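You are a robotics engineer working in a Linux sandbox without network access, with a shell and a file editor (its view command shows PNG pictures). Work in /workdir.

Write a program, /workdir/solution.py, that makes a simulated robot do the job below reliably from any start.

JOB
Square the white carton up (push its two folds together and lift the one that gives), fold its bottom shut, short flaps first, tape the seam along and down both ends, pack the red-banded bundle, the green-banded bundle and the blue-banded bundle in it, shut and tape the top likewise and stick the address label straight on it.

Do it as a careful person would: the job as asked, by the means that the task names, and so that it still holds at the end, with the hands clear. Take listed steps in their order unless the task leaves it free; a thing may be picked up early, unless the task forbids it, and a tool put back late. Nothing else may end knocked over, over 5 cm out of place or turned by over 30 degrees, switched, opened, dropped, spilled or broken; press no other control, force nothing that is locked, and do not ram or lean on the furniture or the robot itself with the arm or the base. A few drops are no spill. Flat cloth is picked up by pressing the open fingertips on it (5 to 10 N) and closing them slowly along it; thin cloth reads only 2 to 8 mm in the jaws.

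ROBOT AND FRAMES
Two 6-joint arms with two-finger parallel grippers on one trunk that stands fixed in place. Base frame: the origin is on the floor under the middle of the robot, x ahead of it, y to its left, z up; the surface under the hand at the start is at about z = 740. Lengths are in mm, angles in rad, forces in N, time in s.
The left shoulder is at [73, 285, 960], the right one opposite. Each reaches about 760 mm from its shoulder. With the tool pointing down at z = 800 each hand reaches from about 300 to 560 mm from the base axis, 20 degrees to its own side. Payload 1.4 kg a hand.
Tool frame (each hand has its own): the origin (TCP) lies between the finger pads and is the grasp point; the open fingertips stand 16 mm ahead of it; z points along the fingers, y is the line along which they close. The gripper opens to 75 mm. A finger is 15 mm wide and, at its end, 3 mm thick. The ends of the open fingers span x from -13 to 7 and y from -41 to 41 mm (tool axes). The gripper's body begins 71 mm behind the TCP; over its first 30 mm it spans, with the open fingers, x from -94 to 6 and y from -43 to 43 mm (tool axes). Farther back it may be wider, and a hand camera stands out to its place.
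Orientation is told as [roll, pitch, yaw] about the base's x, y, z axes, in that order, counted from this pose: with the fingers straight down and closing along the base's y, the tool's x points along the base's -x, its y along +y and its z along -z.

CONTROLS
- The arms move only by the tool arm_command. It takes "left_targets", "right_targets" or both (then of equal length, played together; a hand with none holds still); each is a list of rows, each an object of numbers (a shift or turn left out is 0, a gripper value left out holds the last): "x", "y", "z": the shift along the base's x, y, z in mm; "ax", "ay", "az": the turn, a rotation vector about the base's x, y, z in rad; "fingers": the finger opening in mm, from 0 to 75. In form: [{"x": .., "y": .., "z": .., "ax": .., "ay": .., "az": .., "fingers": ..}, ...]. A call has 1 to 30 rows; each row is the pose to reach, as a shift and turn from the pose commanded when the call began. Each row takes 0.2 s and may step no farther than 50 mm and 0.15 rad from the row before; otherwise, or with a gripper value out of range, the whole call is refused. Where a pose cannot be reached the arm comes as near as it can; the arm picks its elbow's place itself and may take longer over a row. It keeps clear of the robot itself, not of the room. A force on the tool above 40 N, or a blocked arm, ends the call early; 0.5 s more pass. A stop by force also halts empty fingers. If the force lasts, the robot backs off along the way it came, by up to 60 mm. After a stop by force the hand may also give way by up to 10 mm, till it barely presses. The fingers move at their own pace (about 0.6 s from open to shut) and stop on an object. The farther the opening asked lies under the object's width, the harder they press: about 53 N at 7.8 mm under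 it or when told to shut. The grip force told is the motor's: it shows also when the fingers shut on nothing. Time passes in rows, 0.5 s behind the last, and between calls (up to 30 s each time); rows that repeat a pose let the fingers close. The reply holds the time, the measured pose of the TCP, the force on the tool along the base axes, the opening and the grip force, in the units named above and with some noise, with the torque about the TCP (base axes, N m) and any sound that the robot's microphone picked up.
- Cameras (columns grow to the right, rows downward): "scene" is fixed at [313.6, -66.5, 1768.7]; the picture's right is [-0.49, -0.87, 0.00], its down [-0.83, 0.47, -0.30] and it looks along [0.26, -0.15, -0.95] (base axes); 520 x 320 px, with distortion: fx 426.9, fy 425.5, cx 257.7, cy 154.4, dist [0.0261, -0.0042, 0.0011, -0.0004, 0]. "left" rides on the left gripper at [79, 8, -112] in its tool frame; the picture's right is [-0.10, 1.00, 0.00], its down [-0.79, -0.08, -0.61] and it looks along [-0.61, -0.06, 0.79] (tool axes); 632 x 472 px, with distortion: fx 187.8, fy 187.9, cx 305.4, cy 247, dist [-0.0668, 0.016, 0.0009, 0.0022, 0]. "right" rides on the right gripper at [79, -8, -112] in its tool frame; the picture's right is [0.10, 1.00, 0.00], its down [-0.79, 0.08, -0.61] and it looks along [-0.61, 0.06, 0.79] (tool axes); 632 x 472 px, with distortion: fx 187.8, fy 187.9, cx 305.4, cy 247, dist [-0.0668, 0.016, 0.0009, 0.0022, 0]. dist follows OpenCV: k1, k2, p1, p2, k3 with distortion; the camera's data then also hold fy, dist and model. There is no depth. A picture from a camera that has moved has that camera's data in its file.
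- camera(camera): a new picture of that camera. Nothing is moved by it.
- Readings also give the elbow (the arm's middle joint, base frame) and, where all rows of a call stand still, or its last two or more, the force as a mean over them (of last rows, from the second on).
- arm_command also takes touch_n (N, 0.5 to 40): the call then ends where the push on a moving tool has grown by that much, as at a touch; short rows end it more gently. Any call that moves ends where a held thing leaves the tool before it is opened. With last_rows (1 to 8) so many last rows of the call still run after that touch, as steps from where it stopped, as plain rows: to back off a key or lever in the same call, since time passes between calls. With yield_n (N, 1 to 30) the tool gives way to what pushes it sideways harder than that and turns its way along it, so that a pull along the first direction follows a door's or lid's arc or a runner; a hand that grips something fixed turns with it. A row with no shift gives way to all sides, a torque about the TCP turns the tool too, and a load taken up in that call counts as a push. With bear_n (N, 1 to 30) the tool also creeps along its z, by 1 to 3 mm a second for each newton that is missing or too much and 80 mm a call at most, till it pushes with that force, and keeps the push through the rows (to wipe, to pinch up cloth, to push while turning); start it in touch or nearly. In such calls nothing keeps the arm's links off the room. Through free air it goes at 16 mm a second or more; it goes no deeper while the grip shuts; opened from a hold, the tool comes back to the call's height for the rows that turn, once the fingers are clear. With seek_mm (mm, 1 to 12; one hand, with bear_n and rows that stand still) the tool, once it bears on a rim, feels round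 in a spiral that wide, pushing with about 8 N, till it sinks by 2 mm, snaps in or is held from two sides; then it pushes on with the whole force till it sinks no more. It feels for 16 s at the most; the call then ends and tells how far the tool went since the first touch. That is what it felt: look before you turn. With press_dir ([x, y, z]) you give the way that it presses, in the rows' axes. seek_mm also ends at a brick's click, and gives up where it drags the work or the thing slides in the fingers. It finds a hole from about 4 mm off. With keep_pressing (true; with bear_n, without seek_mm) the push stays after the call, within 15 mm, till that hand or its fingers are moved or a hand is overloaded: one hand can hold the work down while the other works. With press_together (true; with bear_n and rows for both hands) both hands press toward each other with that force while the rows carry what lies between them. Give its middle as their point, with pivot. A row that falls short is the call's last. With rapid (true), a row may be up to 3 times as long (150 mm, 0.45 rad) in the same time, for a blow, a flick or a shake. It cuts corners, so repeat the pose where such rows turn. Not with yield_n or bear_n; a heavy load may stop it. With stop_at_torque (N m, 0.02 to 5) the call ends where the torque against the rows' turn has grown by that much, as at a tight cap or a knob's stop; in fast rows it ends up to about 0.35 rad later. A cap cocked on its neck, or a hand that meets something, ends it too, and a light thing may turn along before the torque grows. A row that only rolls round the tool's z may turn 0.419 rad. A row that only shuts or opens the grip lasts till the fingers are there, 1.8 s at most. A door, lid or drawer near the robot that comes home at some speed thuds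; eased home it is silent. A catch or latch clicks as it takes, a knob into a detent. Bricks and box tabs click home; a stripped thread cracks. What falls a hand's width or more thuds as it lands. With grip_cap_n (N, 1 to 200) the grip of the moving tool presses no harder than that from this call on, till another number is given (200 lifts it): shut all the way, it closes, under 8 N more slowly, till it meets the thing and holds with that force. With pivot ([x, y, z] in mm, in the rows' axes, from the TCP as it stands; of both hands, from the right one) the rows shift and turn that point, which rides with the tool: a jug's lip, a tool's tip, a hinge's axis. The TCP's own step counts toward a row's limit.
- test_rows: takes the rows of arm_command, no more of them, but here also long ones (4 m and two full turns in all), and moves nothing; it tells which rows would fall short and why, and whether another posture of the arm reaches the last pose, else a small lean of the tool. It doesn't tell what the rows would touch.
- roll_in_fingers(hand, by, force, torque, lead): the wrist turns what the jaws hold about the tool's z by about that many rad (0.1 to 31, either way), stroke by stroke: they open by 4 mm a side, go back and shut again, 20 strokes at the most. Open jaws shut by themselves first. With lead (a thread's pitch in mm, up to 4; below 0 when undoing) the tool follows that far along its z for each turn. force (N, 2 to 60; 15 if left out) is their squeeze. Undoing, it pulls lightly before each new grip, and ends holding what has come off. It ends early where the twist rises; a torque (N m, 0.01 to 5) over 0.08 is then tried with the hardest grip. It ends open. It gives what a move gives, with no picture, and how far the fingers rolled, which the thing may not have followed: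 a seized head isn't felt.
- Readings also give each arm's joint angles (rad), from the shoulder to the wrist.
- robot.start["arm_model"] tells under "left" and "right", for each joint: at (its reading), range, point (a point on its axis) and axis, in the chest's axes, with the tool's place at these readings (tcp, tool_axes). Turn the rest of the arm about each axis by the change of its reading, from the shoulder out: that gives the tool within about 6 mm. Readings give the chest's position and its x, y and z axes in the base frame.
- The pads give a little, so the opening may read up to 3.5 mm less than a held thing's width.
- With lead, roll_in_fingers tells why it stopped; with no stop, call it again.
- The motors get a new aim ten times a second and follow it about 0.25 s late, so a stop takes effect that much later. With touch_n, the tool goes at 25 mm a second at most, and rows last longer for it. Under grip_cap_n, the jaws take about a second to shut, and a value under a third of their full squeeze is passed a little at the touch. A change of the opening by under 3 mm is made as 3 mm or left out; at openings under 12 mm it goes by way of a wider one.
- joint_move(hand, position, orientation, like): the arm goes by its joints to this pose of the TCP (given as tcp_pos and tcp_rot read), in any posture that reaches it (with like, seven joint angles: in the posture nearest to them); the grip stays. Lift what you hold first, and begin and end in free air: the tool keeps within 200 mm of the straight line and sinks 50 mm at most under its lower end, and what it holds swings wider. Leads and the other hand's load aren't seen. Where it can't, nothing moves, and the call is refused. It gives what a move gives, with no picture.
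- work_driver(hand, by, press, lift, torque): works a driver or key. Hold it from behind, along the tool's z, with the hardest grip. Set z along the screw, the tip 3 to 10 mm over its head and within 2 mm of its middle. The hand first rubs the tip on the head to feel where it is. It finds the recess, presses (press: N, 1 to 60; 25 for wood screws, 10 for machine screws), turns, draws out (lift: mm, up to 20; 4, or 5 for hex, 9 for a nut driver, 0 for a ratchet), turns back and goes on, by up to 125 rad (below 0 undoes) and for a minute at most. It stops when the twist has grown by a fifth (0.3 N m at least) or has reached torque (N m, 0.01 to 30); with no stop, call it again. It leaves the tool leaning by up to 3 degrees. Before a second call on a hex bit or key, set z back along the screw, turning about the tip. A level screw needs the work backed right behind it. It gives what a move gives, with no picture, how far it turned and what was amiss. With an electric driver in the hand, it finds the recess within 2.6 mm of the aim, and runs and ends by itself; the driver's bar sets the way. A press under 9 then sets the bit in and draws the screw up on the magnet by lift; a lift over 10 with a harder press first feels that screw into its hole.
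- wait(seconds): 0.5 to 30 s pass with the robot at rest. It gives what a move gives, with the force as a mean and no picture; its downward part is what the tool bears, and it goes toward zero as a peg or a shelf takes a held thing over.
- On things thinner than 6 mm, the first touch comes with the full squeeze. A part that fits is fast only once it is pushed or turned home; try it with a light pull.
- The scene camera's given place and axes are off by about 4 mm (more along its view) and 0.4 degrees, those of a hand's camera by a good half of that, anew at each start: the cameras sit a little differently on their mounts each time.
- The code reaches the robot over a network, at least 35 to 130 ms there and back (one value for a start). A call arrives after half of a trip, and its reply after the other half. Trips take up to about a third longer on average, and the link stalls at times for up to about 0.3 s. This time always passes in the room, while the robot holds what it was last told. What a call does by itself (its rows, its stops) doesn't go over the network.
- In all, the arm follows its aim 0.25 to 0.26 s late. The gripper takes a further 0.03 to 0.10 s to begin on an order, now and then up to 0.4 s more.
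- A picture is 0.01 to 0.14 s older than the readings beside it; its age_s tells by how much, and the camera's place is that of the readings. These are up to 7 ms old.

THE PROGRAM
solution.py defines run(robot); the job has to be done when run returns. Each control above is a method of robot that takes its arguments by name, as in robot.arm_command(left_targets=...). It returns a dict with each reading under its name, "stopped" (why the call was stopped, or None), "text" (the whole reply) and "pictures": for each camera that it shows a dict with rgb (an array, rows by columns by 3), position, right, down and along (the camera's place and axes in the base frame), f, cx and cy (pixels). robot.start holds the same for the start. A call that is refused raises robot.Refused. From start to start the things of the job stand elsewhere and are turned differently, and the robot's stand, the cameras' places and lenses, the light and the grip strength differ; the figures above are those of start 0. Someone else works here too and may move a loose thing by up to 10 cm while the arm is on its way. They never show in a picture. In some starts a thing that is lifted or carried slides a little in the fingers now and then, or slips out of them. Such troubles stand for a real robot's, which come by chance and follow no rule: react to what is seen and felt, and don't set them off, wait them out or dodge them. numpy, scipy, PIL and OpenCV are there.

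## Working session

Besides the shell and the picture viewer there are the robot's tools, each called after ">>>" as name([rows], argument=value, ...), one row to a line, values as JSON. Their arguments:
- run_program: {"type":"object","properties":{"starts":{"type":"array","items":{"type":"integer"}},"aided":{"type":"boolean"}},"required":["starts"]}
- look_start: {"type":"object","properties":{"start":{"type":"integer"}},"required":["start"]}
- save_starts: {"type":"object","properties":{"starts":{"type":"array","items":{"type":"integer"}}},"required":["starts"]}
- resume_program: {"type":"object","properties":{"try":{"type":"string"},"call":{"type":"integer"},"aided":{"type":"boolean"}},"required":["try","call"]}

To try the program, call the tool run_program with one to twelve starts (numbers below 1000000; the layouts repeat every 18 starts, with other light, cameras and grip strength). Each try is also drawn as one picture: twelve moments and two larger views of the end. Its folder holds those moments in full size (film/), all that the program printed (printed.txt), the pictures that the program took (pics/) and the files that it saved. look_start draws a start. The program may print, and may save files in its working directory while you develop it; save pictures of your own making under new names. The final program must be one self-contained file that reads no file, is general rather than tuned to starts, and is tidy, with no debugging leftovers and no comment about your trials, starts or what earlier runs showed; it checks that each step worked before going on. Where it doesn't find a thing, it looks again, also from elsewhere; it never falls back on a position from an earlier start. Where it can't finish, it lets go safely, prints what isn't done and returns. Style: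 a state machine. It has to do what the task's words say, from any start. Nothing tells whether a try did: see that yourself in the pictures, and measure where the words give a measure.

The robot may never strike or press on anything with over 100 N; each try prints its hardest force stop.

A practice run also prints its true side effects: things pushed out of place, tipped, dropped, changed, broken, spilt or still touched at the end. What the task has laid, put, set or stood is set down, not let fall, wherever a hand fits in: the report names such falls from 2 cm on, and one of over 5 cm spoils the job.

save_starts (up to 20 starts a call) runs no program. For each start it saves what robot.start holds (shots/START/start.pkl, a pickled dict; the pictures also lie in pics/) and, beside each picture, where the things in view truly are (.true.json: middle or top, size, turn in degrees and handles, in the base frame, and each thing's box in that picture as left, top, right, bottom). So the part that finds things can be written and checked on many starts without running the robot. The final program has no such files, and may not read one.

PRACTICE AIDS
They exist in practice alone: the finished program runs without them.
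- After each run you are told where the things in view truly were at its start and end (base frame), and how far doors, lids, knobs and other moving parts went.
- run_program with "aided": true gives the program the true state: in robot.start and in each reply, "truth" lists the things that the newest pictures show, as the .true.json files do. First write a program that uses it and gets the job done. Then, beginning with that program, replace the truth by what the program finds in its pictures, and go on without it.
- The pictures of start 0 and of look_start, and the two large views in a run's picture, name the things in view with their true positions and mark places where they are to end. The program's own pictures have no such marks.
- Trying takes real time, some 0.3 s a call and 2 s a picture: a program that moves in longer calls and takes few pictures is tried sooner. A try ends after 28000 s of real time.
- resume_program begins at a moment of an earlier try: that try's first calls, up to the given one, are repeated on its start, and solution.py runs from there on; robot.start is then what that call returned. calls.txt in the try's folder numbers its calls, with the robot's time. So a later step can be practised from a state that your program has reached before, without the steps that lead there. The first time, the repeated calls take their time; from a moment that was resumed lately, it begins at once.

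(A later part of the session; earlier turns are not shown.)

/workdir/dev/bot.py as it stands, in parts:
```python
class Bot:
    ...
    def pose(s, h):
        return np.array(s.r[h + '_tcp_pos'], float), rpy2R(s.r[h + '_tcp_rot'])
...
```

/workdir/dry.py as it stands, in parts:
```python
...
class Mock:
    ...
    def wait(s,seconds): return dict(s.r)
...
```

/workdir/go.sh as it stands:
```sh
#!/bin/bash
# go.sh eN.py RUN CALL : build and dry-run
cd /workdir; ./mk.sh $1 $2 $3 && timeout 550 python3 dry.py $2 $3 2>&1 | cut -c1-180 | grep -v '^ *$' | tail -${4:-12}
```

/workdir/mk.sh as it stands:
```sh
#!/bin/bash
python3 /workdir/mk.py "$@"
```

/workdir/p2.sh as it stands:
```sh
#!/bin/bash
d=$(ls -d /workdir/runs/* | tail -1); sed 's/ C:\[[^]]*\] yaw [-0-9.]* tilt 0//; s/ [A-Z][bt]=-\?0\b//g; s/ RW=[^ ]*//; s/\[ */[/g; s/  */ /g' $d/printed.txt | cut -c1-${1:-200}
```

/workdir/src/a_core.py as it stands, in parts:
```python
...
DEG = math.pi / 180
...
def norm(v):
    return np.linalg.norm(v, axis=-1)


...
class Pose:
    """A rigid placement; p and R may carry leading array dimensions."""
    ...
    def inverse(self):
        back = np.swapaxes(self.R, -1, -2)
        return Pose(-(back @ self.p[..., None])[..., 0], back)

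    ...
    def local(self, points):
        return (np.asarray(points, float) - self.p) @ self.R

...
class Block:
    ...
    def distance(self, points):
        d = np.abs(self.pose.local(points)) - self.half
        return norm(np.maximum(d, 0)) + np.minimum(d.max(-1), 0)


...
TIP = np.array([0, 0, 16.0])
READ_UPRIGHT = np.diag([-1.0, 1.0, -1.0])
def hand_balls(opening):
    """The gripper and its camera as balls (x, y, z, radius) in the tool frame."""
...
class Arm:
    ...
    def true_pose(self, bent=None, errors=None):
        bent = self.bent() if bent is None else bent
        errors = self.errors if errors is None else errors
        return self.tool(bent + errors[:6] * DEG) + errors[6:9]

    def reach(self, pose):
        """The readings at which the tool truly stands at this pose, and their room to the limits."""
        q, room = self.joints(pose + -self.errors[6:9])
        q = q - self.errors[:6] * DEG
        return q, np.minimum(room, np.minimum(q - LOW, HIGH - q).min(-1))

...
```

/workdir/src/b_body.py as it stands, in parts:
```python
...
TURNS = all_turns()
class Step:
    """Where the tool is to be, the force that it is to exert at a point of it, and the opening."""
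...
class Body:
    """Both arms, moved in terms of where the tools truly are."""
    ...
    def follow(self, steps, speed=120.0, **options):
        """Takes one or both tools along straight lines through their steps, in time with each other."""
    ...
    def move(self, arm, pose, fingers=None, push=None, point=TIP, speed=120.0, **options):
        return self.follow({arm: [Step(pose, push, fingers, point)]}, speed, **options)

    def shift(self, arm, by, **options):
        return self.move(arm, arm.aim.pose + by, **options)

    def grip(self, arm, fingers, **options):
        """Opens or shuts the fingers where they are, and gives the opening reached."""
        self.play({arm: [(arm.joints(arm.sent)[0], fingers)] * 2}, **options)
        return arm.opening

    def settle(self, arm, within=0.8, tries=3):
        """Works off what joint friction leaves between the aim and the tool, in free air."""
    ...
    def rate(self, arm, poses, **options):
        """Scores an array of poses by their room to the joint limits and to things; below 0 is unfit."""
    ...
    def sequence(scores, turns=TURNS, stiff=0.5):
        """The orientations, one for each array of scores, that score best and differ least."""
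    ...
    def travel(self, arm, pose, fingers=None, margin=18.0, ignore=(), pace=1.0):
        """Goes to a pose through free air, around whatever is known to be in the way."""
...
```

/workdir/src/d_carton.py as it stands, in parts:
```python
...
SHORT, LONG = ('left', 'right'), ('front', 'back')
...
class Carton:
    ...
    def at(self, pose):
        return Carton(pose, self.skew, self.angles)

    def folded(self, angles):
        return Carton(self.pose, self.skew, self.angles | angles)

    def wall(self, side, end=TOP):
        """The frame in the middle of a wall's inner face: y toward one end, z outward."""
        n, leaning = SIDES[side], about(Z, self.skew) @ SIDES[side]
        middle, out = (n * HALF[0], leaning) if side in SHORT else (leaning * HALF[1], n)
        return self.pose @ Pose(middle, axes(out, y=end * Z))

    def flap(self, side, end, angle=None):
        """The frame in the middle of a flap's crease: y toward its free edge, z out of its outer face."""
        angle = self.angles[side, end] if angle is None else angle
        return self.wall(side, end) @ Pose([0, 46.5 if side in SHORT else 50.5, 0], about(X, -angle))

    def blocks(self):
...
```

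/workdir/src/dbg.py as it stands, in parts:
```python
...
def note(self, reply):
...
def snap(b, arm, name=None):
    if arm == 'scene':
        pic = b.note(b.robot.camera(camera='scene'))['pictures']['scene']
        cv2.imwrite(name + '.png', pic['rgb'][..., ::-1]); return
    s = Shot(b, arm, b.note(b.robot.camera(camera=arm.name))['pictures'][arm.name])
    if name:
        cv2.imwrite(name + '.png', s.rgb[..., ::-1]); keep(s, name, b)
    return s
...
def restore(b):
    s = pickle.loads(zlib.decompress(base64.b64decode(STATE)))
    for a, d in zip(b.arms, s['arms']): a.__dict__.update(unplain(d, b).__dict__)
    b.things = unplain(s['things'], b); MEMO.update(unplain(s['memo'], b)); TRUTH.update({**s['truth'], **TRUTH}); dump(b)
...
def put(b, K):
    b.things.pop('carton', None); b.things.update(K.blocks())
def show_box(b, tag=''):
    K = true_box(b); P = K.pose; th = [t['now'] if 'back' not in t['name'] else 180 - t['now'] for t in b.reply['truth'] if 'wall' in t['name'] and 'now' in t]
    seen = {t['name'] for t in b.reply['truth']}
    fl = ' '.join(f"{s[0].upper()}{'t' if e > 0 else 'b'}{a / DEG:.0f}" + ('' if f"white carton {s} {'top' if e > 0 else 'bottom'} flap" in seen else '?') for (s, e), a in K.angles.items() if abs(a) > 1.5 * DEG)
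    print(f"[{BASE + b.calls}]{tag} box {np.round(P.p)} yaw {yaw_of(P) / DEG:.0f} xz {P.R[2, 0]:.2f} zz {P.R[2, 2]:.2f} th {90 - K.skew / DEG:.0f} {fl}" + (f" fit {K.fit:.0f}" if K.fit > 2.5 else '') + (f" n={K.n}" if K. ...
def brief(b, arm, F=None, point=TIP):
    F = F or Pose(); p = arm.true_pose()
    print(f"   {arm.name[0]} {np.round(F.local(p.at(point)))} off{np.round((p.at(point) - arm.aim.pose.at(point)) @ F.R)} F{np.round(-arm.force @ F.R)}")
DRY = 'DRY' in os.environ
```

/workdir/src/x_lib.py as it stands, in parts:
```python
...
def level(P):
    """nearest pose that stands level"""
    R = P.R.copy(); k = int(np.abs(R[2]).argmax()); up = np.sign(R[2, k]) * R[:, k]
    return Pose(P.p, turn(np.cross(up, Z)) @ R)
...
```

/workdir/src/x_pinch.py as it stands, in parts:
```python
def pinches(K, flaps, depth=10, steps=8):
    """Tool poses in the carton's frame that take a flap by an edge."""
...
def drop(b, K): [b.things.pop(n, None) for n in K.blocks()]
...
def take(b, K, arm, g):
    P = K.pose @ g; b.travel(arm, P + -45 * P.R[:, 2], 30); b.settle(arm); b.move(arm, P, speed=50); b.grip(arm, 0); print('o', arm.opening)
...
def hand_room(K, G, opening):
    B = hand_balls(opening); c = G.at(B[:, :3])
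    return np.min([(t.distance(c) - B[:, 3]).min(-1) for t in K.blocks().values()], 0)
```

>>> resume_program(try="042_start1", call=94, aided=true)

```text
start 1: the program ran to its end; ended at 290 s after 38 calls; force stops 0; side effects: none; picture: runs/043_start1/film.png
truly, at the start (base frame, mm): red-banded bundle middle [689.0, 39.0, 757.0], turned 144.0 degrees; white carton inside top [359.0, -190.0, 818.0], turned -107.0 degrees; green-banded bundle middle [497.0, -15.0, 757.0], turned 33.0 degrees; blue-banded bundle middle [592.0, -75.0, 757.0], turned -135.0 degrees; address label middle [763.0, -82.0, 815.0], turned -155.0 degrees; white carton left bottom flap middle [331.0, -145.0, 748.0], turned to 0.0 degrees (shut 90.0, open 0.0); white carton front bottom flap middle [317.0, -177.0, 742.0], turned to 0.0 degrees (shut 90.0, open 0.0); white carton left wall middle [412.0, -169.0, 748.0], turned to 2.0 degrees (shut 90.0, open 0.0); white carton back bottom flap middle [274.0, -321.0, 751.0], turned to 0.0 degrees (shut 90.0, open 0.0); white carton back wall middle [359.0, -346.0, 751.0], turned to 178.0 degrees (shut 90.0, open 0.0); white carton left top flap middle [494.0, -193.0, 748.0], turned to 0.0 degrees (shut 90.0, open 0.0); white carton front top flap middle [487.0, -228.0, 742.0], turned to 0.0 degrees (shut 90.0, open 0.0); white carton back top flap middle [444.0, -372.0, 751.0], turned to 0.0 degrees (shut 90.0, open 0.0); red tape gun middle [199.0, -571.0, 769.0], turned -15.0 degrees; carton leaflet middle [647.0, -493.0, 873.0], turned -129.0 degrees
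truly, at the end (base frame, mm): white carton middle [342.0, -213.0, 866.0], turned -8.0 degrees; red-banded bundle middle [722.0, 73.0, 757.0], turned 138.0 degrees; white carton inside top [352.0, -137.0, 911.0], turned -8.0 degrees; green-banded bundle middle [615.0, 103.0, 757.0], turned 42.0 degrees; blue-banded bundle middle [664.0, 22.0, 757.0], turned -132.0 degrees; address label middle [763.0, -82.0, 815.0], turned -155.0 degrees; white carton back bottom flap middle [459.0, -116.0, 955.0], turned to 0.8 degrees (shut 90.0, open 0.0); white carton right bottom flap middle [510.0, -180.0, 951.0], turned to 1.4 degrees (shut 90.0, open 0.0); white carton front bottom flap middle [341.0, -213.0, 955.0], turned to -0.6 degrees (shut 90.0, open 0.0); white carton left bottom flap middle [291.0, -148.0, 951.0], turned to 1.2 degrees (shut 90.0, open 0.0); white carton back wall middle [459.0, -116.0, 866.0], turned to 133.8 degrees (shut 90.0, open 0.0); white carton right wall middle [511.0, -180.0, 866.0], turned to 46.2 degrees (shut 90.0, open 0.0); white carton left wall middle [290.0, -148.0, 866.0], turned to 46.2 degrees (shut 90.0, open 0.0); white carton back top flap middle [459.0, -115.0, 778.0], turned to -0.2 degrees (shut 90.0, open 0.0); white carton right top flap middle [510.0, -180.0, 782.0], turned to 0.2 degrees (shut 90.0, open 0.0); white carton front top flap middle [341.0, -213.0, 778.0], turned to -0.4 degrees (shut 90.0, open 0.0)
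truly, parts that move: white carton left bottom flap turns from 90 (shut) to 0 (open) degrees: 0 at the start, -5.9 to 5.2 on the way, 1.2 at the end; white carton front bottom flap turns from 90 (shut) to 0 (open) degrees: 0 at the start, -3 to 0.4 on the way, -0.6 at the end; white carton left wall turns from 90 (shut) to 0 (open) degrees: 2 at the start, 2 to 135 on the way, 46.2 at the end; white carton back bottom flap turns from 90 (shut) to 0 (open) degrees: 0 at the start, -2.7 to 0.8 on the way, 0.8 at the end; white carton back wall turns from 90 (shut) to 0 (open) degrees: 178 at the start, 45 to 178 on the way, 133.8 at the end; white carton left top flap turns from 90 (shut) to 0 (open) degrees: 0 at the start, 0 to 4.5 on the way, 1 at the end; white carton front top flap turns from 90 (shut) to 0 (open) degrees: 0 at the start, -0.4 to 0.1 on the way, -0.4 at the end; white carton back top flap turns from 90 (shut) to 0 (open) degrees: 0 at the start, -1.6 to 0.2 on the way, -0.2 at the end
```

```bash
cd /workdir; ./p2.sh
```

```text
[94] box [460. -104. 818.] yaw -111 xz -0.00 zz 0.00 th 80 
hold left ('left', -1, 0, 67.0, 'free', 29, 1) 0.27 [440. -110. 867.5] -18
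o 2.7
[100]grip box [462. -109. 818.] yaw -112 xz -0.00 zz 0.00 th 80 
[101]up box [460. -106. 827.] yaw -112 xz -0.06 zz -0.02 th 83 
[102]there box [429. -117. 882.] yaw -24 xz -0.12 zz -0.99 th 87 Lb-6
[103]down box [439. -122. 868.] yaw -23 xz -0.00 zz -1.00 th 85 
 l [332. -81. 975.] off[2. 2. 3.] F[-4. 3. -3.]
[105]free box [441. -117. 866.] yaw -23 xz -0.00 zz -1.00 th 85 
hold left ('front', -1, -59, 67.0, 'free', 45, -1) 1.4 [440. -160. 867.5] -72
o 2.7
[111]grip box [439. -126. 866.] yaw -23 xz -0.00 zz -1.00 th 84 
[112]up box [436. -127. 889.] yaw -24 xz -0.02 zz -1.00 th 83 Fb-2
[113]there box [434. -168. 888.] yaw -72 xz -0.04 zz -1.00 th 82 Fb-2
[114]down box [440. -172. 869.] yaw -72 xz -0.02 zz -1.00 th 82 
 l [350. -125. 973.] off[1. 2. -1.] F[-0. 1. -0.]
[116]free box [439. -171. 866.] yaw -73 xz 0.00 zz -1.00 th 82 
fold left [0.69]
fold right [0.47]
[119]0 box [439. -177. 866.] yaw -72 xz -0.00 zz -1.00 th 82 
 l [-6. 58. 15.] off[-3. 3. 3.] F[-4. 3. -5.]
 r [2. 53. 4.] off[2. -2. 5.] F[-2. -1. -2.]
[120]15 box [423. -180. 866.] yaw -53 xz -0.00 zz -1.00 th 59 Lb5 Rb5
 l [-59. 60. 14.] off[-5. 8. -3.] F[-2. 3. -4.]
 r [-26. 53. 0.] off[-6. -2. -1.] F[4. 1. 2.]
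[121]30 box [432. -174. 866.] yaw -37 xz -0.00 zz -1.00 th 37 Lb4 Rb3
 l [-74. 51. 13.] off[-4. 2. -10.] F[-2. 1. -4.]
 r [-69. 42. 2.] off[-14. -7. -14.] F[-5. -1. -3.]
[122]45 box [433. -174. 866.] yaw -36 xz -0.00 zz -1.00 th 32 Lb4 Rb4 Fb-2 Bb-2
 l [-75. 44. 14.] off[-3. 3. -4.] F[-1. -2. -3.]
 r [-72. 39. 4.] off[-11. -3. -8.] F[6. 1. -2.]
[123]60 box [432. -174. 866.] yaw -35 xz 0.00 zz -1.00 th 28 Lb4 Rb4 Fb-2 Bb-2
 l [-74. 21. 17.] off[4. -10. 4.] F[-6. -0. -7.]
 r [-68. 27. 7.] off[-3. -5. 0.] F[-2. -4. -3.]
[124]75 box [432. -174. 866.] yaw -34 xz -0.00 zz -1.00 th 25 Lb4 Rb4 Fb-2 Bb-2
 l [-72. 11. 20.] off[8. -7. 9.] F[-1. -6. -2.]
 r [-61. 13. 10.] off[7. -6. 7.] F[-4. -4. -3.]
[125]90 box [430. -176. 866.] yaw -32 xz -0.00 zz -1.00 th 22 Lb4 Rb4 Fb-3 Bb-3
 l [-74. -9. 29.] off[11. -13. 14.] F[-0. -4. -1.]
 r [-58. 10. 11.] off[11. 5. 10.] F[-4. -9. -3.]
[126]105 box [424. -177. 866.] yaw -28 xz -0.00 zz -1.00 th 18 Lb4 Rb3 Fb-3 Bb-2
 l [-79. -27. 42.] off[14. -16. 19.] F[-3. -3. -4.]
 r [-48. -9. 21.] off[17. 1. 15.] F[-2. -6. -2.]
[127]120 box [421. -184. 866.] yaw -24 xz -0.00 zz -1.00 th 14 Rb3 Fb-3 Bb-2
 l [-70. -16. 63.] off[24. 8. 20.] F[-10. -5. -6.]
 r [-43. -13. 25.] off[21. 10. 15.] F[0. -8. -3.]
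[128]135 box [422. -184. 866.] yaw -24 xz -0.00 zz -1.00 th 13 Rb3 Fb-2 Bb-2
 l [-74. -18. 61.] off[17. 19. 11.] F[0. -10. 1.]
 r [-38. -25. 34.] off[23. 11. 17.] F[0. -7. -0.]
[129] box [403. -172. 867.] yaw -7 xz 0.00 zz -1.00 th 42 
[130] box [400. -164. 866.] yaw -8 xz -0.00 zz -1.00 th 46 
[132]wait 20 box [400. -164. 866.] yaw -8 xz -0.00 zz -1.00 th 46 
 
```

```bash
cd /workdir; cat >> src/x_fold.py <<'E'
def pinch_fold(b, K, side, end, arms, top=50, press=3):
    K0 = K.at(Pose()); G, names = pinches(K0, [(side, end)], depth=2, steps=6); G = K0.flap(side, end).inverse() @ G
    A = np.linspace(K.angles[side, end], top * DEG, 5); opts = []
    room = np.min([hand_room(K0.folded({(side, end): a}), K0.flap(side, end, a) @ G, o) for a, o in ((A[0], 24), (A[-1], 20))], 0)
    drop(b, K)
    for arm in arms:
        r = np.min([b.rate(arm, K.flap(side, end, a) @ G, opening=24, touching=True) for a in A[::2]] + [room / 6], 0); opts.append((r.max(), arm, r.argmax()))
    r, arm, k = max(opts, key=lambda o: o[0]); print('pinch fold', arm.name, names[k], round(r, 2), room[k]); put(b, K)
    take(b, K, arm, K0.flap(side, end) @ G[k]); K1 = show_box(b, 'pinched'); M = -K.wall(side, end).R[:, 0]
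    b.follow({arm: [Step(K.flap(side, end, a) @ G[k], -press * Z, moment=M * 330 * min(1, (a - A[0]) / 0.4)) for a in A]}, 60); show_box(b, 'folded'); brief(b, arm)
    P = K.flap(side, end, 0.5 * A[-1]) @ G[k]; b.move(arm, P, speed=60); b.grip(arm, 24); b.shift(arm, -40 * P.R[:, 2])
    if DRY: K = K.folded({(side, end): 24 * DEG}); put(b, K); return K
    return show_box(b, 'free')
def push_plan(b, arm, K, side, end, angles, both, r=58, opening=0, s=0):
    spots, scores = [], []; K0 = K.at(Pose())
    for phi in angles:
        fold = {(n, end): max(phi * DEG, K.angles[n, end]) for n in (side, both)}; K2 = K.folded(fold); f = K2.flap(side, end); drop(b, K)
        spot = f.at([s, r, 6]); P = Pose(spot - TURNS @ TIP, TURNS); score = b.rate(arm, P, opening=opening, ignore=('arm',)); ok = np.flatnonzero(score > 0)
        B = hand_balls(opening)[10:]; c = P[ok].at(B[:, :3]); room = np.min([(t.distance(c) - B[:, 3]).min(-1) for t in K2.blocks().values()], 0)
        half = (c - K.pose.p) @ b.away[arm] - B[:, 3]
        score[ok] = np.minimum(score[ok], np.minimum(room / 10, half.min(-1) / 20)); spots.append((spot, f)); scores.append(score)
    put(b, K); turns, worst = b.sequence(scores, stiff=1.5); print('push', arm.name, side, round(worst, 2), np.round(turns[[0, -1], :, 2] @ K.pose.R, 2).ravel())
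    return [(Pose(p - Rm @ TIP, Rm), f) for (p, f), Rm in zip(spots, turns)]
def push_pair(b, K, sides, end, angles, r=58, moment=300):
    P = {}; b.away = {a: K.wall(s).R[:, 2] for a, s in zip(b.arms, sides)}
    for arm, side, other in zip(b.arms, sides, sides[::-1]): P[arm] = push_plan(b, arm, K, side, end, angles, other, r)
    for arm in b.arms: p, f = P[arm][0]; b.travel(arm, p + 15 * f.R[:, 2], 0)
    for k, phi in enumerate(angles):
        F = max(0, min([1] + [(phi - K.angles[s, end] / DEG) / 25 for s in sides[1:]])) * moment / r
        b.follow({a: [Step(P[a][k][0], -P[a][k][1].R[:, 2] * F)] for a in b.arms}, 60); K2 = show_box(b, phi)
        print('      ', *[np.round(K2.flap(s, end).local(a.true_pose().at(TIP))) for a, s in zip(b.arms, sides)], *[np.round(-a.force @ K2.flap(s, end).R) for a, s in zip(b.arms, sides)])
    return P
E
cat > src/e33.py <<'E'
def run(robot):
    b = Body(robot); restore(b); L, R = b.left, b.right
    K = show_box(b); K.pose = level(K.pose); b.travel(L, Pose([330, 150, 1000], READ_UPRIGHT))
    K = pinch_fold(b, K, 'left', -1, [R, L]); K.pose = level(K.pose); b.travel(R, Pose([330, -420, 1000], READ_UPRIGHT))
    P = push_pair(b, K, SHORT, -1, (0, 25, 45, 60, 75, 90, 105, 120, 135))
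    b.follow({a: [Step(P[a][k][0] + 8 * P[a][k][1].R[:, 2]) for k in (-1, -3, -4, -5, -6)] for a in b.arms}, 80); show_box(b)
    b.follow({a: [Step(a.aim.pose + 40 * Z)] for a in b.arms}, 80); show_box(b)
    for t in (20,): b.note(robot.wait(seconds=t)); snap(b, L); show_box(b, f'wait {t}')
    print(' ' * 2500)
E
./go.sh e33.py 043 116 90 | grep -v '^  \|box'
```

```text
state of call 116
pinch fold right ('left', -1, -36, 75.0, 'free', -45, 1) 1.0 7.2937943338252005
o 0.0
push left left -0.09 [ 0.99  0.17  0.01  0.48 -0.18  0.85]
push right right -0.2 [-0.69 -0.68  0.24 -0.33 -0.01  0.94]
```

```bash
cd /workdir; sed -i "s/print('push', arm.name, side, round(worst, 2),/print('push', arm.name, side, round(worst, 2), np.array([s.max() for s in scores]),/" src/x_fold.py; sed -i 's/120, 135))/120, 130))/' src/e33.py; ./go.sh e33.py 043 116 90 | grep -v '^  \|box'
```

```text
state of call 116
pinch fold right ('left', -1, -36, 75.0, 'free', -45, 1) 1.0 7.2937943338252005
o 0.0
push left left 0.12 [0.36 0.37 0.37 0.38 0.38 0.33 0.36 0.34 0.12] [ 0.99  0.17  0.01  0.48 -0.18  0.85]
push right right -0.2 [ 0.36  0.37  0.35  0.32  0.27  0.19  0.09  0.02 -0.03] [-0.46 -0.41  0.78 -0.46 -0.41  0.78]
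```

```bash
cd /workdir; sed -i "s/B = hand_balls(opening)\[10:\]/B = hand_balls(opening); B = B[B[:, 2] < 0]/; s/np.minimum(room \/ 10, half.min(-1) \/ 20)/np.minimum(room \/ 10, (half.min(-1) + 15) \/ 20)/" src/x_fold.py; ./go.sh e33.py 043 116 90 | grep -v '^  \|box'
```

```text
state of call 116
pinch fold right ('left', -1, -36, 75.0, 'free', -45, 1) 1.0 7.2937943338252005
o 0.0
push left left 0.5 [1.   1.   1.   1.   1.   1.   1.   0.73 0.5 ] [ 0.63 -0.01  0.77  0.42  0.09  0.9 ]
push right right 0.48 [1.   1.   1.   1.   1.   1.   0.94 0.73 0.64] [-0.66 -0.37  0.65 -0.24 -0.33  0.91]
```

>>> resume_program(try="043_start1", call=116, aided=true)

```text
start 1: the program ran to its end; ended at 314 s after 27 calls; force stops 0; side effects: none; picture: runs/044_start1/film.png
truly, at the start (base frame, mm): red-banded bundle middle [689.0, 39.0, 757.0], turned 144.0 degrees; white carton inside top [359.0, -190.0, 818.0], turned -107.0 degrees; green-banded bundle middle [497.0, -15.0, 757.0], turned 33.0 degrees; blue-banded bundle middle [592.0, -75.0, 757.0], turned -135.0 degrees; address label middle [763.0, -82.0, 815.0], turned -155.0 degrees; white carton left bottom flap middle [331.0, -145.0, 748.0], turned to 0.0 degrees (shut 90.0, open 0.0); white carton front bottom flap middle [317.0, -177.0, 742.0], turned to 0.0 degrees (shut 90.0, open 0.0); white carton left wall middle [412.0, -169.0, 748.0], turned to 2.0 degrees (shut 90.0, open 0.0); white carton back bottom flap middle [274.0, -321.0, 751.0], turned to 0.0 degrees (shut 90.0, open 0.0); white carton back wall middle [359.0, -346.0, 751.0], turned to 178.0 degrees (shut 90.0, open 0.0); white carton left top flap middle [494.0, -193.0, 748.0], turned to 0.0 degrees (shut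 90.0, open 0.0); white carton front top flap middle [487.0, -228.0, 742.0], turned to 0.0 degrees (shut 90.0, open 0.0); white carton back top flap middle [444.0, -372.0, 751.0], turned to 0.0 degrees (shut 90.0, open 0.0); red tape gun middle [199.0, -571.0, 769.0], turned -15.0 degrees; carton leaflet middle [647.0, -493.0, 873.0], turned -129.0 degrees
truly, at the end (base frame, mm): white carton middle [347.0, -115.0, 866.0], turned -66.0 degrees; red-banded bundle middle [722.0, 73.0, 757.0], turned 138.0 degrees; white carton inside top [417.0, -83.0, 911.0], turned -66.0 degrees; green-banded bundle middle [615.0, 103.0, 757.0], turned 42.0 degrees; blue-banded bundle middle [664.0, 22.0, 757.0], turned -132.0 degrees; address label middle [763.0, -82.0, 815.0], turned -155.0 degrees; white carton right bottom flap middle [464.0, -189.0, 951.0], turned to 1.6 degrees (shut 90.0, open 0.0); white carton front bottom flap middle [346.0, -115.0, 955.0], turned to -1.4 degrees (shut 90.0, open 0.0); white carton back bottom flap middle [491.0, -61.0, 955.0], turned to -0.1 degrees (shut 90.0, open 0.0); white carton left bottom flap middle [383.0, -14.0, 937.0], turned to 51.7 degrees (shut 90.0, open 0.0); white carton right wall middle [465.0, -190.0, 866.0], turned to 85.7 degrees (shut 90.0, open 0.0); white carton back wall middle [491.0, -61.0, 866.0], turned to 94.3 degrees (shut 90.0, open 0.0); white carton left wall middle [373.0, 14.0, 866.0], turned to 85.7 degrees (shut 90.0, open 0.0); white carton right top flap middle [465.0, -190.0, 782.0], turned to 0.2 degrees (shut 90.0, open 0.0); white carton front top flap middle [347.0, -115.0, 778.0], turned to -0.2 degrees (shut 90.0, open 0.0); white carton back top flap middle [490.0, -62.0, 778.0], turned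 to 1.4 degrees (shut 90.0, open 0.0)
truly, parts that move: white carton left bottom flap turns from 90 (shut) to 0 (open) degrees: 0 at the start, -5.9 to 99 on the way, 51.7 at the end; white carton front bottom flap turns from 90 (shut) to 0 (open) degrees: 0 at the start, -7.2 to 0.4 on the way, -1.4 at the end; white carton left wall turns from 90 (shut) to 0 (open) degrees: 2 at the start, 2 to 87.4 on the way, 85.7 at the end; white carton back bottom flap turns from 90 (shut) to 0 (open) degrees: 0 at the start, -0.1 to 0.4 on the way, -0.1 at the end; white carton back wall turns from 90 (shut) to 0 (open) degrees: 178 at the start, 92.6 to 178 on the way, 94.3 at the end; white carton left top flap turns from 90 (shut) to 0 (open) degrees: 0 at the start, 0 to 1.3 on the way, 1.3 at the end; white carton front top flap turns from 90 (shut) to 0 (open) degrees: 0 at the start, -0.2 to 1.4 on the way, -0.2 at the end; white carton back top flap turns from 90 (shut) to 0 (open) degrees: 0 at the start, -1.2 to 2.2 on the way, 1.4 at the end
```

```bash
cd /workdir; ./p2.sh
```

```text
[116] box [439. -171. 866.] yaw -73 xz -0.00 zz -1.00 th 82 
pinch fold right ('left', -1, -36, 75.0, 'free', -45, 1) 1.0 7.2937943338252005
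o 2.3
[123]pinched box [439. -173. 866.] yaw -73 xz -0.00 zz -1.00 th 81 
[124]folded box [442. -174. 866.] yaw -73 xz -0.00 zz -1.00 th 82 Lb48 Fb-5
 r [459. -106. 957.] off[2. 2. 1.] F[2. 0. -2.]
[127]free box [438. -174. 866.] yaw -76 xz -0.00 zz -1.00 th 84 Lb22
push left left 0.5 [1. 1. 1. 1. 1. 1. 1. 0.76 0.5 ] [0.63 -0.04 0.77 0.42 0.07 0.9 ]
push right right 0.51 [1. 1. 1. 1. 1. 1. 0.99 0.73 0.64] [-0.67 -0.34 0.66 -0.25 -0.32 0.92]
[131]0 box [438. -174. 866.] yaw -76 xz 0.00 zz -1.00 th 84 Lb22
 [-2. 60. 11.] [1. 55. 12.] [-3. 3. -1.] [-3. -1. -2.]
[132]25 box [444. -168. 866.] yaw -70 xz 0.00 zz -1.00 th 81 Lb35 Rb12 Fb-4
 [-4. 63. 8.] [-18. 52. -2.] [4. -3. 0.] [-5. -1. -8.]
[133]45 box [444. -165. 866.] yaw -69 xz 0.00 zz -1.00 th 80 Lb46 Rb14 Fb-7
 [-4. 62. 6.] [-18. 37. -2.] [-1. 1. -7.] [-1. -0. -7.]
[134]60 box [442. -156. 866.] yaw -68 xz 0.00 zz -1.00 th 84 Lb60 Rb12 Fb-6
 [-4. 62. 5.] [-15. 22. -1.] [1. 1. -6.] [-1. -1. -8.]
[135]75 box [436. -148. 866.] yaw -68 xz 0.00 zz -1.00 th 87 Lb87 Rb3
 [-4. 62. 4.] [-11. 3. 0.] [-0. 5. -2.] [-1. -1. -3.]
[136]90 box [435. -145. 866.] yaw -68 xz 0.00 zz -1.00 th 87 Lb99 Rb2
 [-4. 65. 4.] [-11. -7. -0.] [2. 1. -3.] [2. -3. -1.]
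[137]105 box [422. -113. 866.] yaw -68 xz 0.00 zz -1.00 th 87 Lb93 Rb2
 [-2. 99. -25.] [-19. -29. 20.] [1. -2. -3.] [-5. -0. -4.]
[138]120 box [418. -94. 866.] yaw -68 xz 0.00 zz -1.00 th 87 Lb68 Rb4 Bt2
 [1. 80. -80.] [-23. -37. 47.] [4. -8. 0.] [-1. -2. -0.]
[139]130 box [418. -94. 866.] yaw -68 xz 0.00 zz -1.00 th 87 Lb68 Rb4 Bt2
 [-4. 84. -79.] [-21. -36. 51.] [3. -11. -0.] [-0. -4. 0.]
[140] box [419. -88. 866.] yaw -66 xz 0.00 zz -1.00 th 86 Lb52 Rb2
[141] box [419. -88. 866.] yaw -66 xz 0.00 zz -1.00 th 86 Lb52 Rb2
[143]wait 20 box [419. -88. 866.] yaw -66 xz 0.00 zz -1.00 th 86 Lb52 Rb2
 
```

```bash
cd /workdir; python3 - <<'E'
s=open('/workdir/src/x_fold.py').read()
s=s[s.index('def pinch_fold'):s.index('def push_pair')]+'''def absorb(b, arm, gain=0.7):
    limit = np.array([.05, .05, .05, .15, .15, .1])
    arm.trim = np.clip(arm.trim + gain * (arm.reach(arm.aim.pose)[0] - arm.reach(arm.true_pose())[0]), -limit, limit)
def push_pair(b, K, sides, end, angles, r=58, moment=350, places=(0, 0)):
    P = {}; b.away = b.__dict__.get('away') or {a: K.wall(s).R[:, 2] for a, s in zip(b.arms, sides)}
    for arm, side, other, s in zip(b.arms, sides, sides[::-1], places): P[arm] = push_plan(b, arm, K, side, end, angles, other, r, s=s)
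    del b.away
    for arm in b.arms: p, f = P[arm][0]; b.travel(arm, p + 15 * f.R[:, 2], 0); b.settle(arm)
    for k, phi in enumerate(angles):
        b.follow({a: [Step(P[a][k][0], -P[a][k][1].R[:, 2] * np.clip((phi - K.angles[s, end] / DEG) / 25, 0, 1) * moment / r)] for a, s in zip(b.arms, sides)}, 60); K2 = show_box(b, phi)
        print('      ', *[np.round(K2.flap(s, end).local(a.true_pose().at(TIP))) for a, s in zip(b.arms, sides)], *[np.round(-a.force @ K2.flap(s, end).R) for a, s in zip(b.arms, sides)], *[np.round(norm(a.true_pose().p - a.aim.pose.p)) for a in b.arms])
        for a in b.arms: absorb(b, a)
    return P
def home(b, arm): b.travel(arm, Pose([330, 150 if arm is b.left else -420, 1010], READ_UPRIGHT))
'''
open('/workdir/src/x_fold.py','w').write(s)
E
cat > src/e33.py <<'E'
def run(robot):
    b = Body(robot); restore(b); L, R = b.left, b.right
    K = show_box(b); K.pose = level(K.pose)
    K = pinch_fold(b, K, 'right', -1, [R, L]); K.pose = level(K.pose); home(b, R); home(b, L)
    P = push_pair(b, K, SHORT, -1, (22, 33, 44, 55, 66, 78, 90, 105, 120, 135, 145))
    for a in b.arms: a.trim *= 0
    b.follow({a: [Step(P[a][k][0] + 8 * P[a][k][1].R[:, 2]) for k in (-1, -3, -4, -5, -6, -7)] for a in b.arms}, 80); show_box(b)
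    b.follow({a: [Step(a.aim.pose + 40 * Z)] for a in b.arms}, 80); show_box(b)
    print(' ' * 2500)
E
./go.sh e33.py 044 127 90 | grep -v '^  \|box'
```

```text
state of call 127
pinch fold right ('right', -1, -36, 75.0, 'free', 15, -1) 1.0 8.500000000000004
o 0.0
push left left 0.26 [1.   1.   1.   1.   1.   1.   1.   1.   0.76 0.3  0.26] [ 0.48 -0.21  0.86  0.26 -0.24  0.94]
push right right 0.14 [1.   1.   1.   1.   1.   1.   1.   0.99 0.73 0.53 0.22] [-0.48 -0.39  0.78 -0.33  0.01  0.94]
```

>>> resume_program(try="044_start1", call=127, aided=true)

```text
start 1: the program crashed; ended at 315 s after 32 calls; force stops 0; side effects: none; picture: runs/045_start1/film.png
truly, at the start (base frame, mm): red-banded bundle middle [689.0, 39.0, 757.0], turned 144.0 degrees; white carton inside top [359.0, -190.0, 818.0], turned -107.0 degrees; green-banded bundle middle [497.0, -15.0, 757.0], turned 33.0 degrees; blue-banded bundle middle [592.0, -75.0, 757.0], turned -135.0 degrees; address label middle [763.0, -82.0, 815.0], turned -155.0 degrees; white carton left bottom flap middle [331.0, -145.0, 748.0], turned to 0.0 degrees (shut 90.0, open 0.0); white carton front bottom flap middle [317.0, -177.0, 742.0], turned to 0.0 degrees (shut 90.0, open 0.0); white carton left wall middle [412.0, -169.0, 748.0], turned to 2.0 degrees (shut 90.0, open 0.0); white carton back bottom flap middle [274.0, -321.0, 751.0], turned to 0.0 degrees (shut 90.0, open 0.0); white carton back wall middle [359.0, -346.0, 751.0], turned to 178.0 degrees (shut 90.0, open 0.0); white carton left top flap middle [494.0, -193.0, 748.0], turned to 0.0 degrees (shut 90.0, open 0.0); white carton front top flap middle [487.0, -228.0, 742.0], turned to 0.0 degrees (shut 90.0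, open 0.0); white carton back top flap middle [444.0, -372.0, 751.0], turned to 0.0 degrees (shut 90.0, open 0.0); red tape gun middle [199.0, -571.0, 769.0], turned -15.0 degrees; carton leaflet middle [647.0, -493.0, 873.0], turned -129.0 degrees
truly, at the end (base frame, mm): white carton middle [368.0, -202.0, 866.0], turned -77.0 degrees; red-banded bundle middle [722.0, 73.0, 757.0], turned 138.0 degrees; white carton inside top [443.0, -184.0, 911.0], turned -77.0 degrees; green-banded bundle middle [615.0, 103.0, 757.0], turned 42.0 degrees; blue-banded bundle middle [664.0, 22.0, 757.0], turned -132.0 degrees; address label middle [763.0, -82.0, 815.0], turned -155.0 degrees; white carton right bottom flap middle [462.0, -260.0, 921.0], turned to 77.9 degrees (shut 90.0, open 0.0); white carton left bottom flap middle [425.0, -116.0, 917.0], turned to 84.3 degrees (shut 90.0, open 0.0); white carton front bottom flap middle [367.0, -202.0, 955.0], turned to -1.4 degrees (shut 90.0, open 0.0); white carton back bottom flap middle [520.0, -173.0, 955.0], turned to -1.4 degrees (shut 90.0, open 0.0); white carton left wall middle [418.0, -79.0, 866.0], turned to 87.4 degrees (shut 90.0, open 0.0); white carton right wall middle [470.0, -296.0, 866.0], turned to 87.4 degrees (shut 90.0, open 0.0); white carton back wall middle [519.0, -173.0, 866.0], turned to 92.6 degrees (shut 90.0, open 0.0); white carton left top flap middle [418.0, -80.0, 782.0], turned to 1.3 degrees (shut 90.0, open 0.0); white carton right top flap middle [469.0, -296.0, 782.0], turned to 0.2 degrees (shut 90.0, open 0.0); white carton front top flap middle [368.0, -202.0, 778.0], turned to -0.1 degrees (shut 90.0, open 0.0)
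truly, parts that move: white carton left bottom flap turns from 90 (shut) to 0 (open) degrees: 0 at the start, 0 to 147.5 on the way, 84.3 at the end; white carton front bottom flap turns from 90 (shut) to 0 (open) degrees: 0 at the start, -5.1 to 0 on the way, -1.4 at the end; white carton left wall turns from 90 (shut) to 0 (open) degrees: 2 at the start, 2 to 87.4 on the way, 87.4 at the end; white carton back bottom flap turns from 90 (shut) to 0 (open) degrees: 0 at the start, -4.1 to 0.4 on the way, -1.4 at the end; white carton back wall turns from 90 (shut) to 0 (open) degrees: 178 at the start, 92.6 to 178 on the way, 92.6 at the end; white carton left top flap turns from 90 (shut) to 0 (open) degrees: 0 at the start, 0 to 1.3 on the way, 1.3 at the end; white carton front top flap turns from 90 (shut) to 0 (open) degrees: 0 at the start, -0.5 to 1.3 on the way, -0.1 at the end; white carton back top flap turns from 90 (shut) to 0 (open) degrees: 0 at the start, -0.4 to 2.5 on the way, 2.2 at the end
Lb22 Rb22
       [-0. 56. 12.] [ 1. 62.  5.] [-4.  6. -6.] [-1.  0. -1.] 2.0 4.0
[149]33 box [ 440. -187.  866.] yaw -75 xz -0.00 zz -1.00 th 84 Lb34 Rb35 Bb-2
       [-1. 53. 10.] [-1. 64. -2.] [-1.  5. -4.] [ 1.  1. -2.] 4.0 4.0
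[150]44 box [ 440. -187.  866.] yaw -75 xz -0.00 zz -1.00 th 84 Lb43 Rb43 Fb-3 Bb-3
       [-1. 52.  8.] [-1. 64. -1.] [-0.  1. -4.] [ 6.  1. -1.] 3.0 2.0
[151]55 box [ 440. -187.  866.] yaw -75 xz 0.00 zz -1.00 th 84 Lb49 Rb51 Fb-4 Bb-4
       [-1. 53.  7.] [-1. 65. -2.] [ 1. -3. -5.] [-1. -2. -6.] 3.0 2.0
[152]66 box [ 441. -188.  866.] yaw -76 xz -0.00 zz -1.00 th 85 Lb57 Rb60 Fb-4 Bb-4
       [-1. 52.  6.] [-2. 65. -2.] [ 2. -6. -5.] [-2. -2. -7.] 4.0 3.0
[153]78 box [ 442. -189.  866.] yaw -76 xz -0.00 zz -1.00 th 86 Lb67 Rb70 Fb-3 Bt2 Bb-3
       [-1. 52.  6.] [-1. 66.  0.] [-4.  6. -8.] [ 0. -1. -6.] 7.0 6.0
[154]90 box [ 443. -189.  866.] yaw -76 xz 0.00 zz -1.00 th 87 Lb99 Rb97 Bt2?
       [-1. 50.  6.] [-1. 65.  5.] [ 2. -3. -5.] [ 0.  1. -4.] 9.0 10.0
[155]105 box [ 444. -188.  866.] yaw -76 xz -0.00 zz -1.00 th 87 Lb136 Rb104 Bt2? fit 4
       [ 8. 48.  4.] [-1. 63.  5.] [-1.  2.  0.] [ 3. -1. -3.] 25.0 5.0
[156]120 box [ 444. -188.  866.] yaw -76 xz 0.00 zz -1.00 th 87 Lb141 Rb119 Bt2? fit 4
       [ 7. 47.  2.] [ 9. 58.  7.] [ 2. -2. -5.] [ 0. -1. -5.] 16.0 10.0
[157]135 box [ 443. -188.  866.] yaw -76 xz -0.00 zz -1.00 th 87 Lb147 Rb136 Bt2 fit 3
       [ 8. 48.  0.] [ 7. 61.  9.] [ 0. -1. -4.] [-4.  1. -3.] 10.0 8.0
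[158]145 box [ 444. -187.  866.] yaw -77 xz 0.00 zz -1.00 th 87 Lb148 Rb143 Bt2 fit 3
       [ 4. 49.  2.] [ 4. 60.  9.] [-3.  2.  4.] [-1.  0. -3.] 5.0 4.0
[159] box [ 444. -188.  866.] yaw -77 xz -0.00 zz -1.00 th 87 Lb84 Rb78 Bt2?
Traceback (most recent call last):
  File "solution.py", line 998, in run
    b.follow({a: [Step(a.aim.pose + 40 * Z)] for a in b.arms}, 80); show_box(b)
    ~~~~~~~~^^^^^^^^^^^^^^^^^^^^^^^^^^^^^^^^^^^^^^^^^^^^^^^^^^^^^^
  File "solution.py", line 356, in follow
    (start, q0), q1 = before[arm], self.command(arm, step)
                                   ~~~~~~~~~~~~^^^^^^^^^^^
  File "solution.py", line 319, in command
    raise Failed(f'the {arm.name} arm cannot reach {np.round(step.pose.p)}')
<run_path>.Failed: the left arm cannot reach [ 415. -113. 1003.]
```

```bash
cd /workdir; ./p2.sh
```

```text
[127] box [438. -174. 866.] yaw -76 xz -0.00 zz -1.00 th 84 Lb22
pinch fold right ('right', -1, -36, 75.0, 'free', 15, -1) 1.0 8.500000000000004
o 2.7
[133]pinched box [439. -180. 868.] yaw -76 xz -0.02 zz -1.00 th 84 Lb22
[134]folded box [439. -177. 866.] yaw -76 xz 0.00 zz -1.00 th 84 Lb22 Rb49 Bb-3
 r [424. -240. 953.] off[1. -0. -1.] F[2. 1. -2.]
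[137]free box [440. -180. 866.] yaw -76 xz 0.00 zz -1.00 th 84 Lb22 Rb22
push left left 0.1 [1. 1. 1. 1. 1. 1. 1. 1. 0.7 0.3 0.27] [0.47 -0.21 0.86 0.26 -0.25 0.94]
push right right 0.14 [1. 1. 1. 1. 1. 1. 1. 0.99 0.73 0.53 0.22] [-0.48 -0.39 0.78 -0.33 0.01 0.94]
[148]22 box [440. -184. 866.] yaw -76 xz -0.00 zz -1.00 th 84 Lb22 Rb22
 [-0. 56. 12.] [1. 62. 5.] [-4. 6. -6.] [-1. 0. -1.] 2.0 4.0
[149]33 box [440. -187. 866.] yaw -75 xz -0.00 zz -1.00 th 84 Lb34 Rb35 Bb-2
 [-1. 53. 10.] [-1. 64. -2.] [-1. 5. -4.] [1. 1. -2.] 4.0 4.0
[150]44 box [440. -187. 866.] yaw -75 xz -0.00 zz -1.00 th 84 Lb43 Rb43 Fb-3 Bb-3
 [-1. 52. 8.] [-1. 64. -1.] [-0. 1. -4.] [6. 1. -1.] 3.0 2.0
[151]55 box [440. -187. 866.] yaw -75 xz 0.00 zz -1.00 th 84 Lb49 Rb51 Fb-4 Bb-4
 [-1. 53. 7.] [-1. 65. -2.] [1. -3. -5.] [-1. -2. -6.] 3.0 2.0
[152]66 box [441. -188. 866.] yaw -76 xz -0.00 zz -1.00 th 85 Lb57 Rb60 Fb-4 Bb-4
 [-1. 52. 6.] [-2. 65. -2.] [2. -6. -5.] [-2. -2. -7.] 4.0 3.0
[153]78 box [442. -189. 866.] yaw -76 xz -0.00 zz -1.00 th 86 Lb67 Rb70 Fb-3 Bt2 Bb-3
 [-1. 52. 6.] [-1. 66. 0.] [-4. 6. -8.] [0. -1. -6.] 7.0 6.0
[154]90 box [443. -189. 866.] yaw -76 xz 0.00 zz -1.00 th 87 Lb99 Rb97 Bt2?
 [-1. 50. 6.] [-1. 65. 5.] [2. -3. -5.] [0. 1. -4.] 9.0 10.0
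[155]105 box [444. -188. 866.] yaw -76 xz -0.00 zz -1.00 th 87 Lb136 Rb104 Bt2? fit 4
 [8. 48. 4.] [-1. 63. 5.] [-1. 2. 0.] [3. -1. -3.] 25.0 5.0
[156]120 box [444. -188. 866.] yaw -76 xz 0.00 zz -1.00 th 87 Lb141 Rb119 Bt2? fit 4
 [7. 47. 2.] [9. 58. 7.] [2. -2. -5.] [0. -1. -5.] 16.0 10.0
[157]135 box [443. -188. 866.] yaw -76 xz -0.00 zz -1.00 th 87 Lb147 Rb136 Bt2 fit 3
 [8. 48. 0.] [7. 61. 9.] [0. -1. -4.] [-4. 1. -3.] 10.0 8.0
[158]145 box [444. -187. 866.] yaw -77 xz 0.00 zz -1.00 th 87 Lb148 Rb143 Bt2 fit 3
 [4. 49. 2.] [4. 60. 9.] [-3. 2. 4.] [-1. 0. -3.] 5.0 4.0
[159] box [444. -188. 866.] yaw -77 xz -0.00 zz -1.00 th 87 Lb84 Rb78 Bt2?
Traceback (most recent call last):
 File "solution.py", line 998, in run
 b.follow({a: [Step(a.aim.pose + 40 * Z)] for a in b.arms}, 80); show_box(b)
 ~~~~~~~~^^^^^^^^^^^^^^^^^^^^^^^^^^^^^^^^^^^^^^^^^^^^^^^^^^^^^^
 File "solution.py", line 356, in follow
 (start, q0), q1 = before[arm], self.command(arm, step)
 ~~~~~~~~~~~~^^^^^^^^^^^
 File "solution.py", line 319, in command
 raise Failed(f'the {arm.name} arm cannot reach {np.round(step.pose.p)}')
<run_path>.Failed: the left arm cannot reach [415. -113. 1003.]
```

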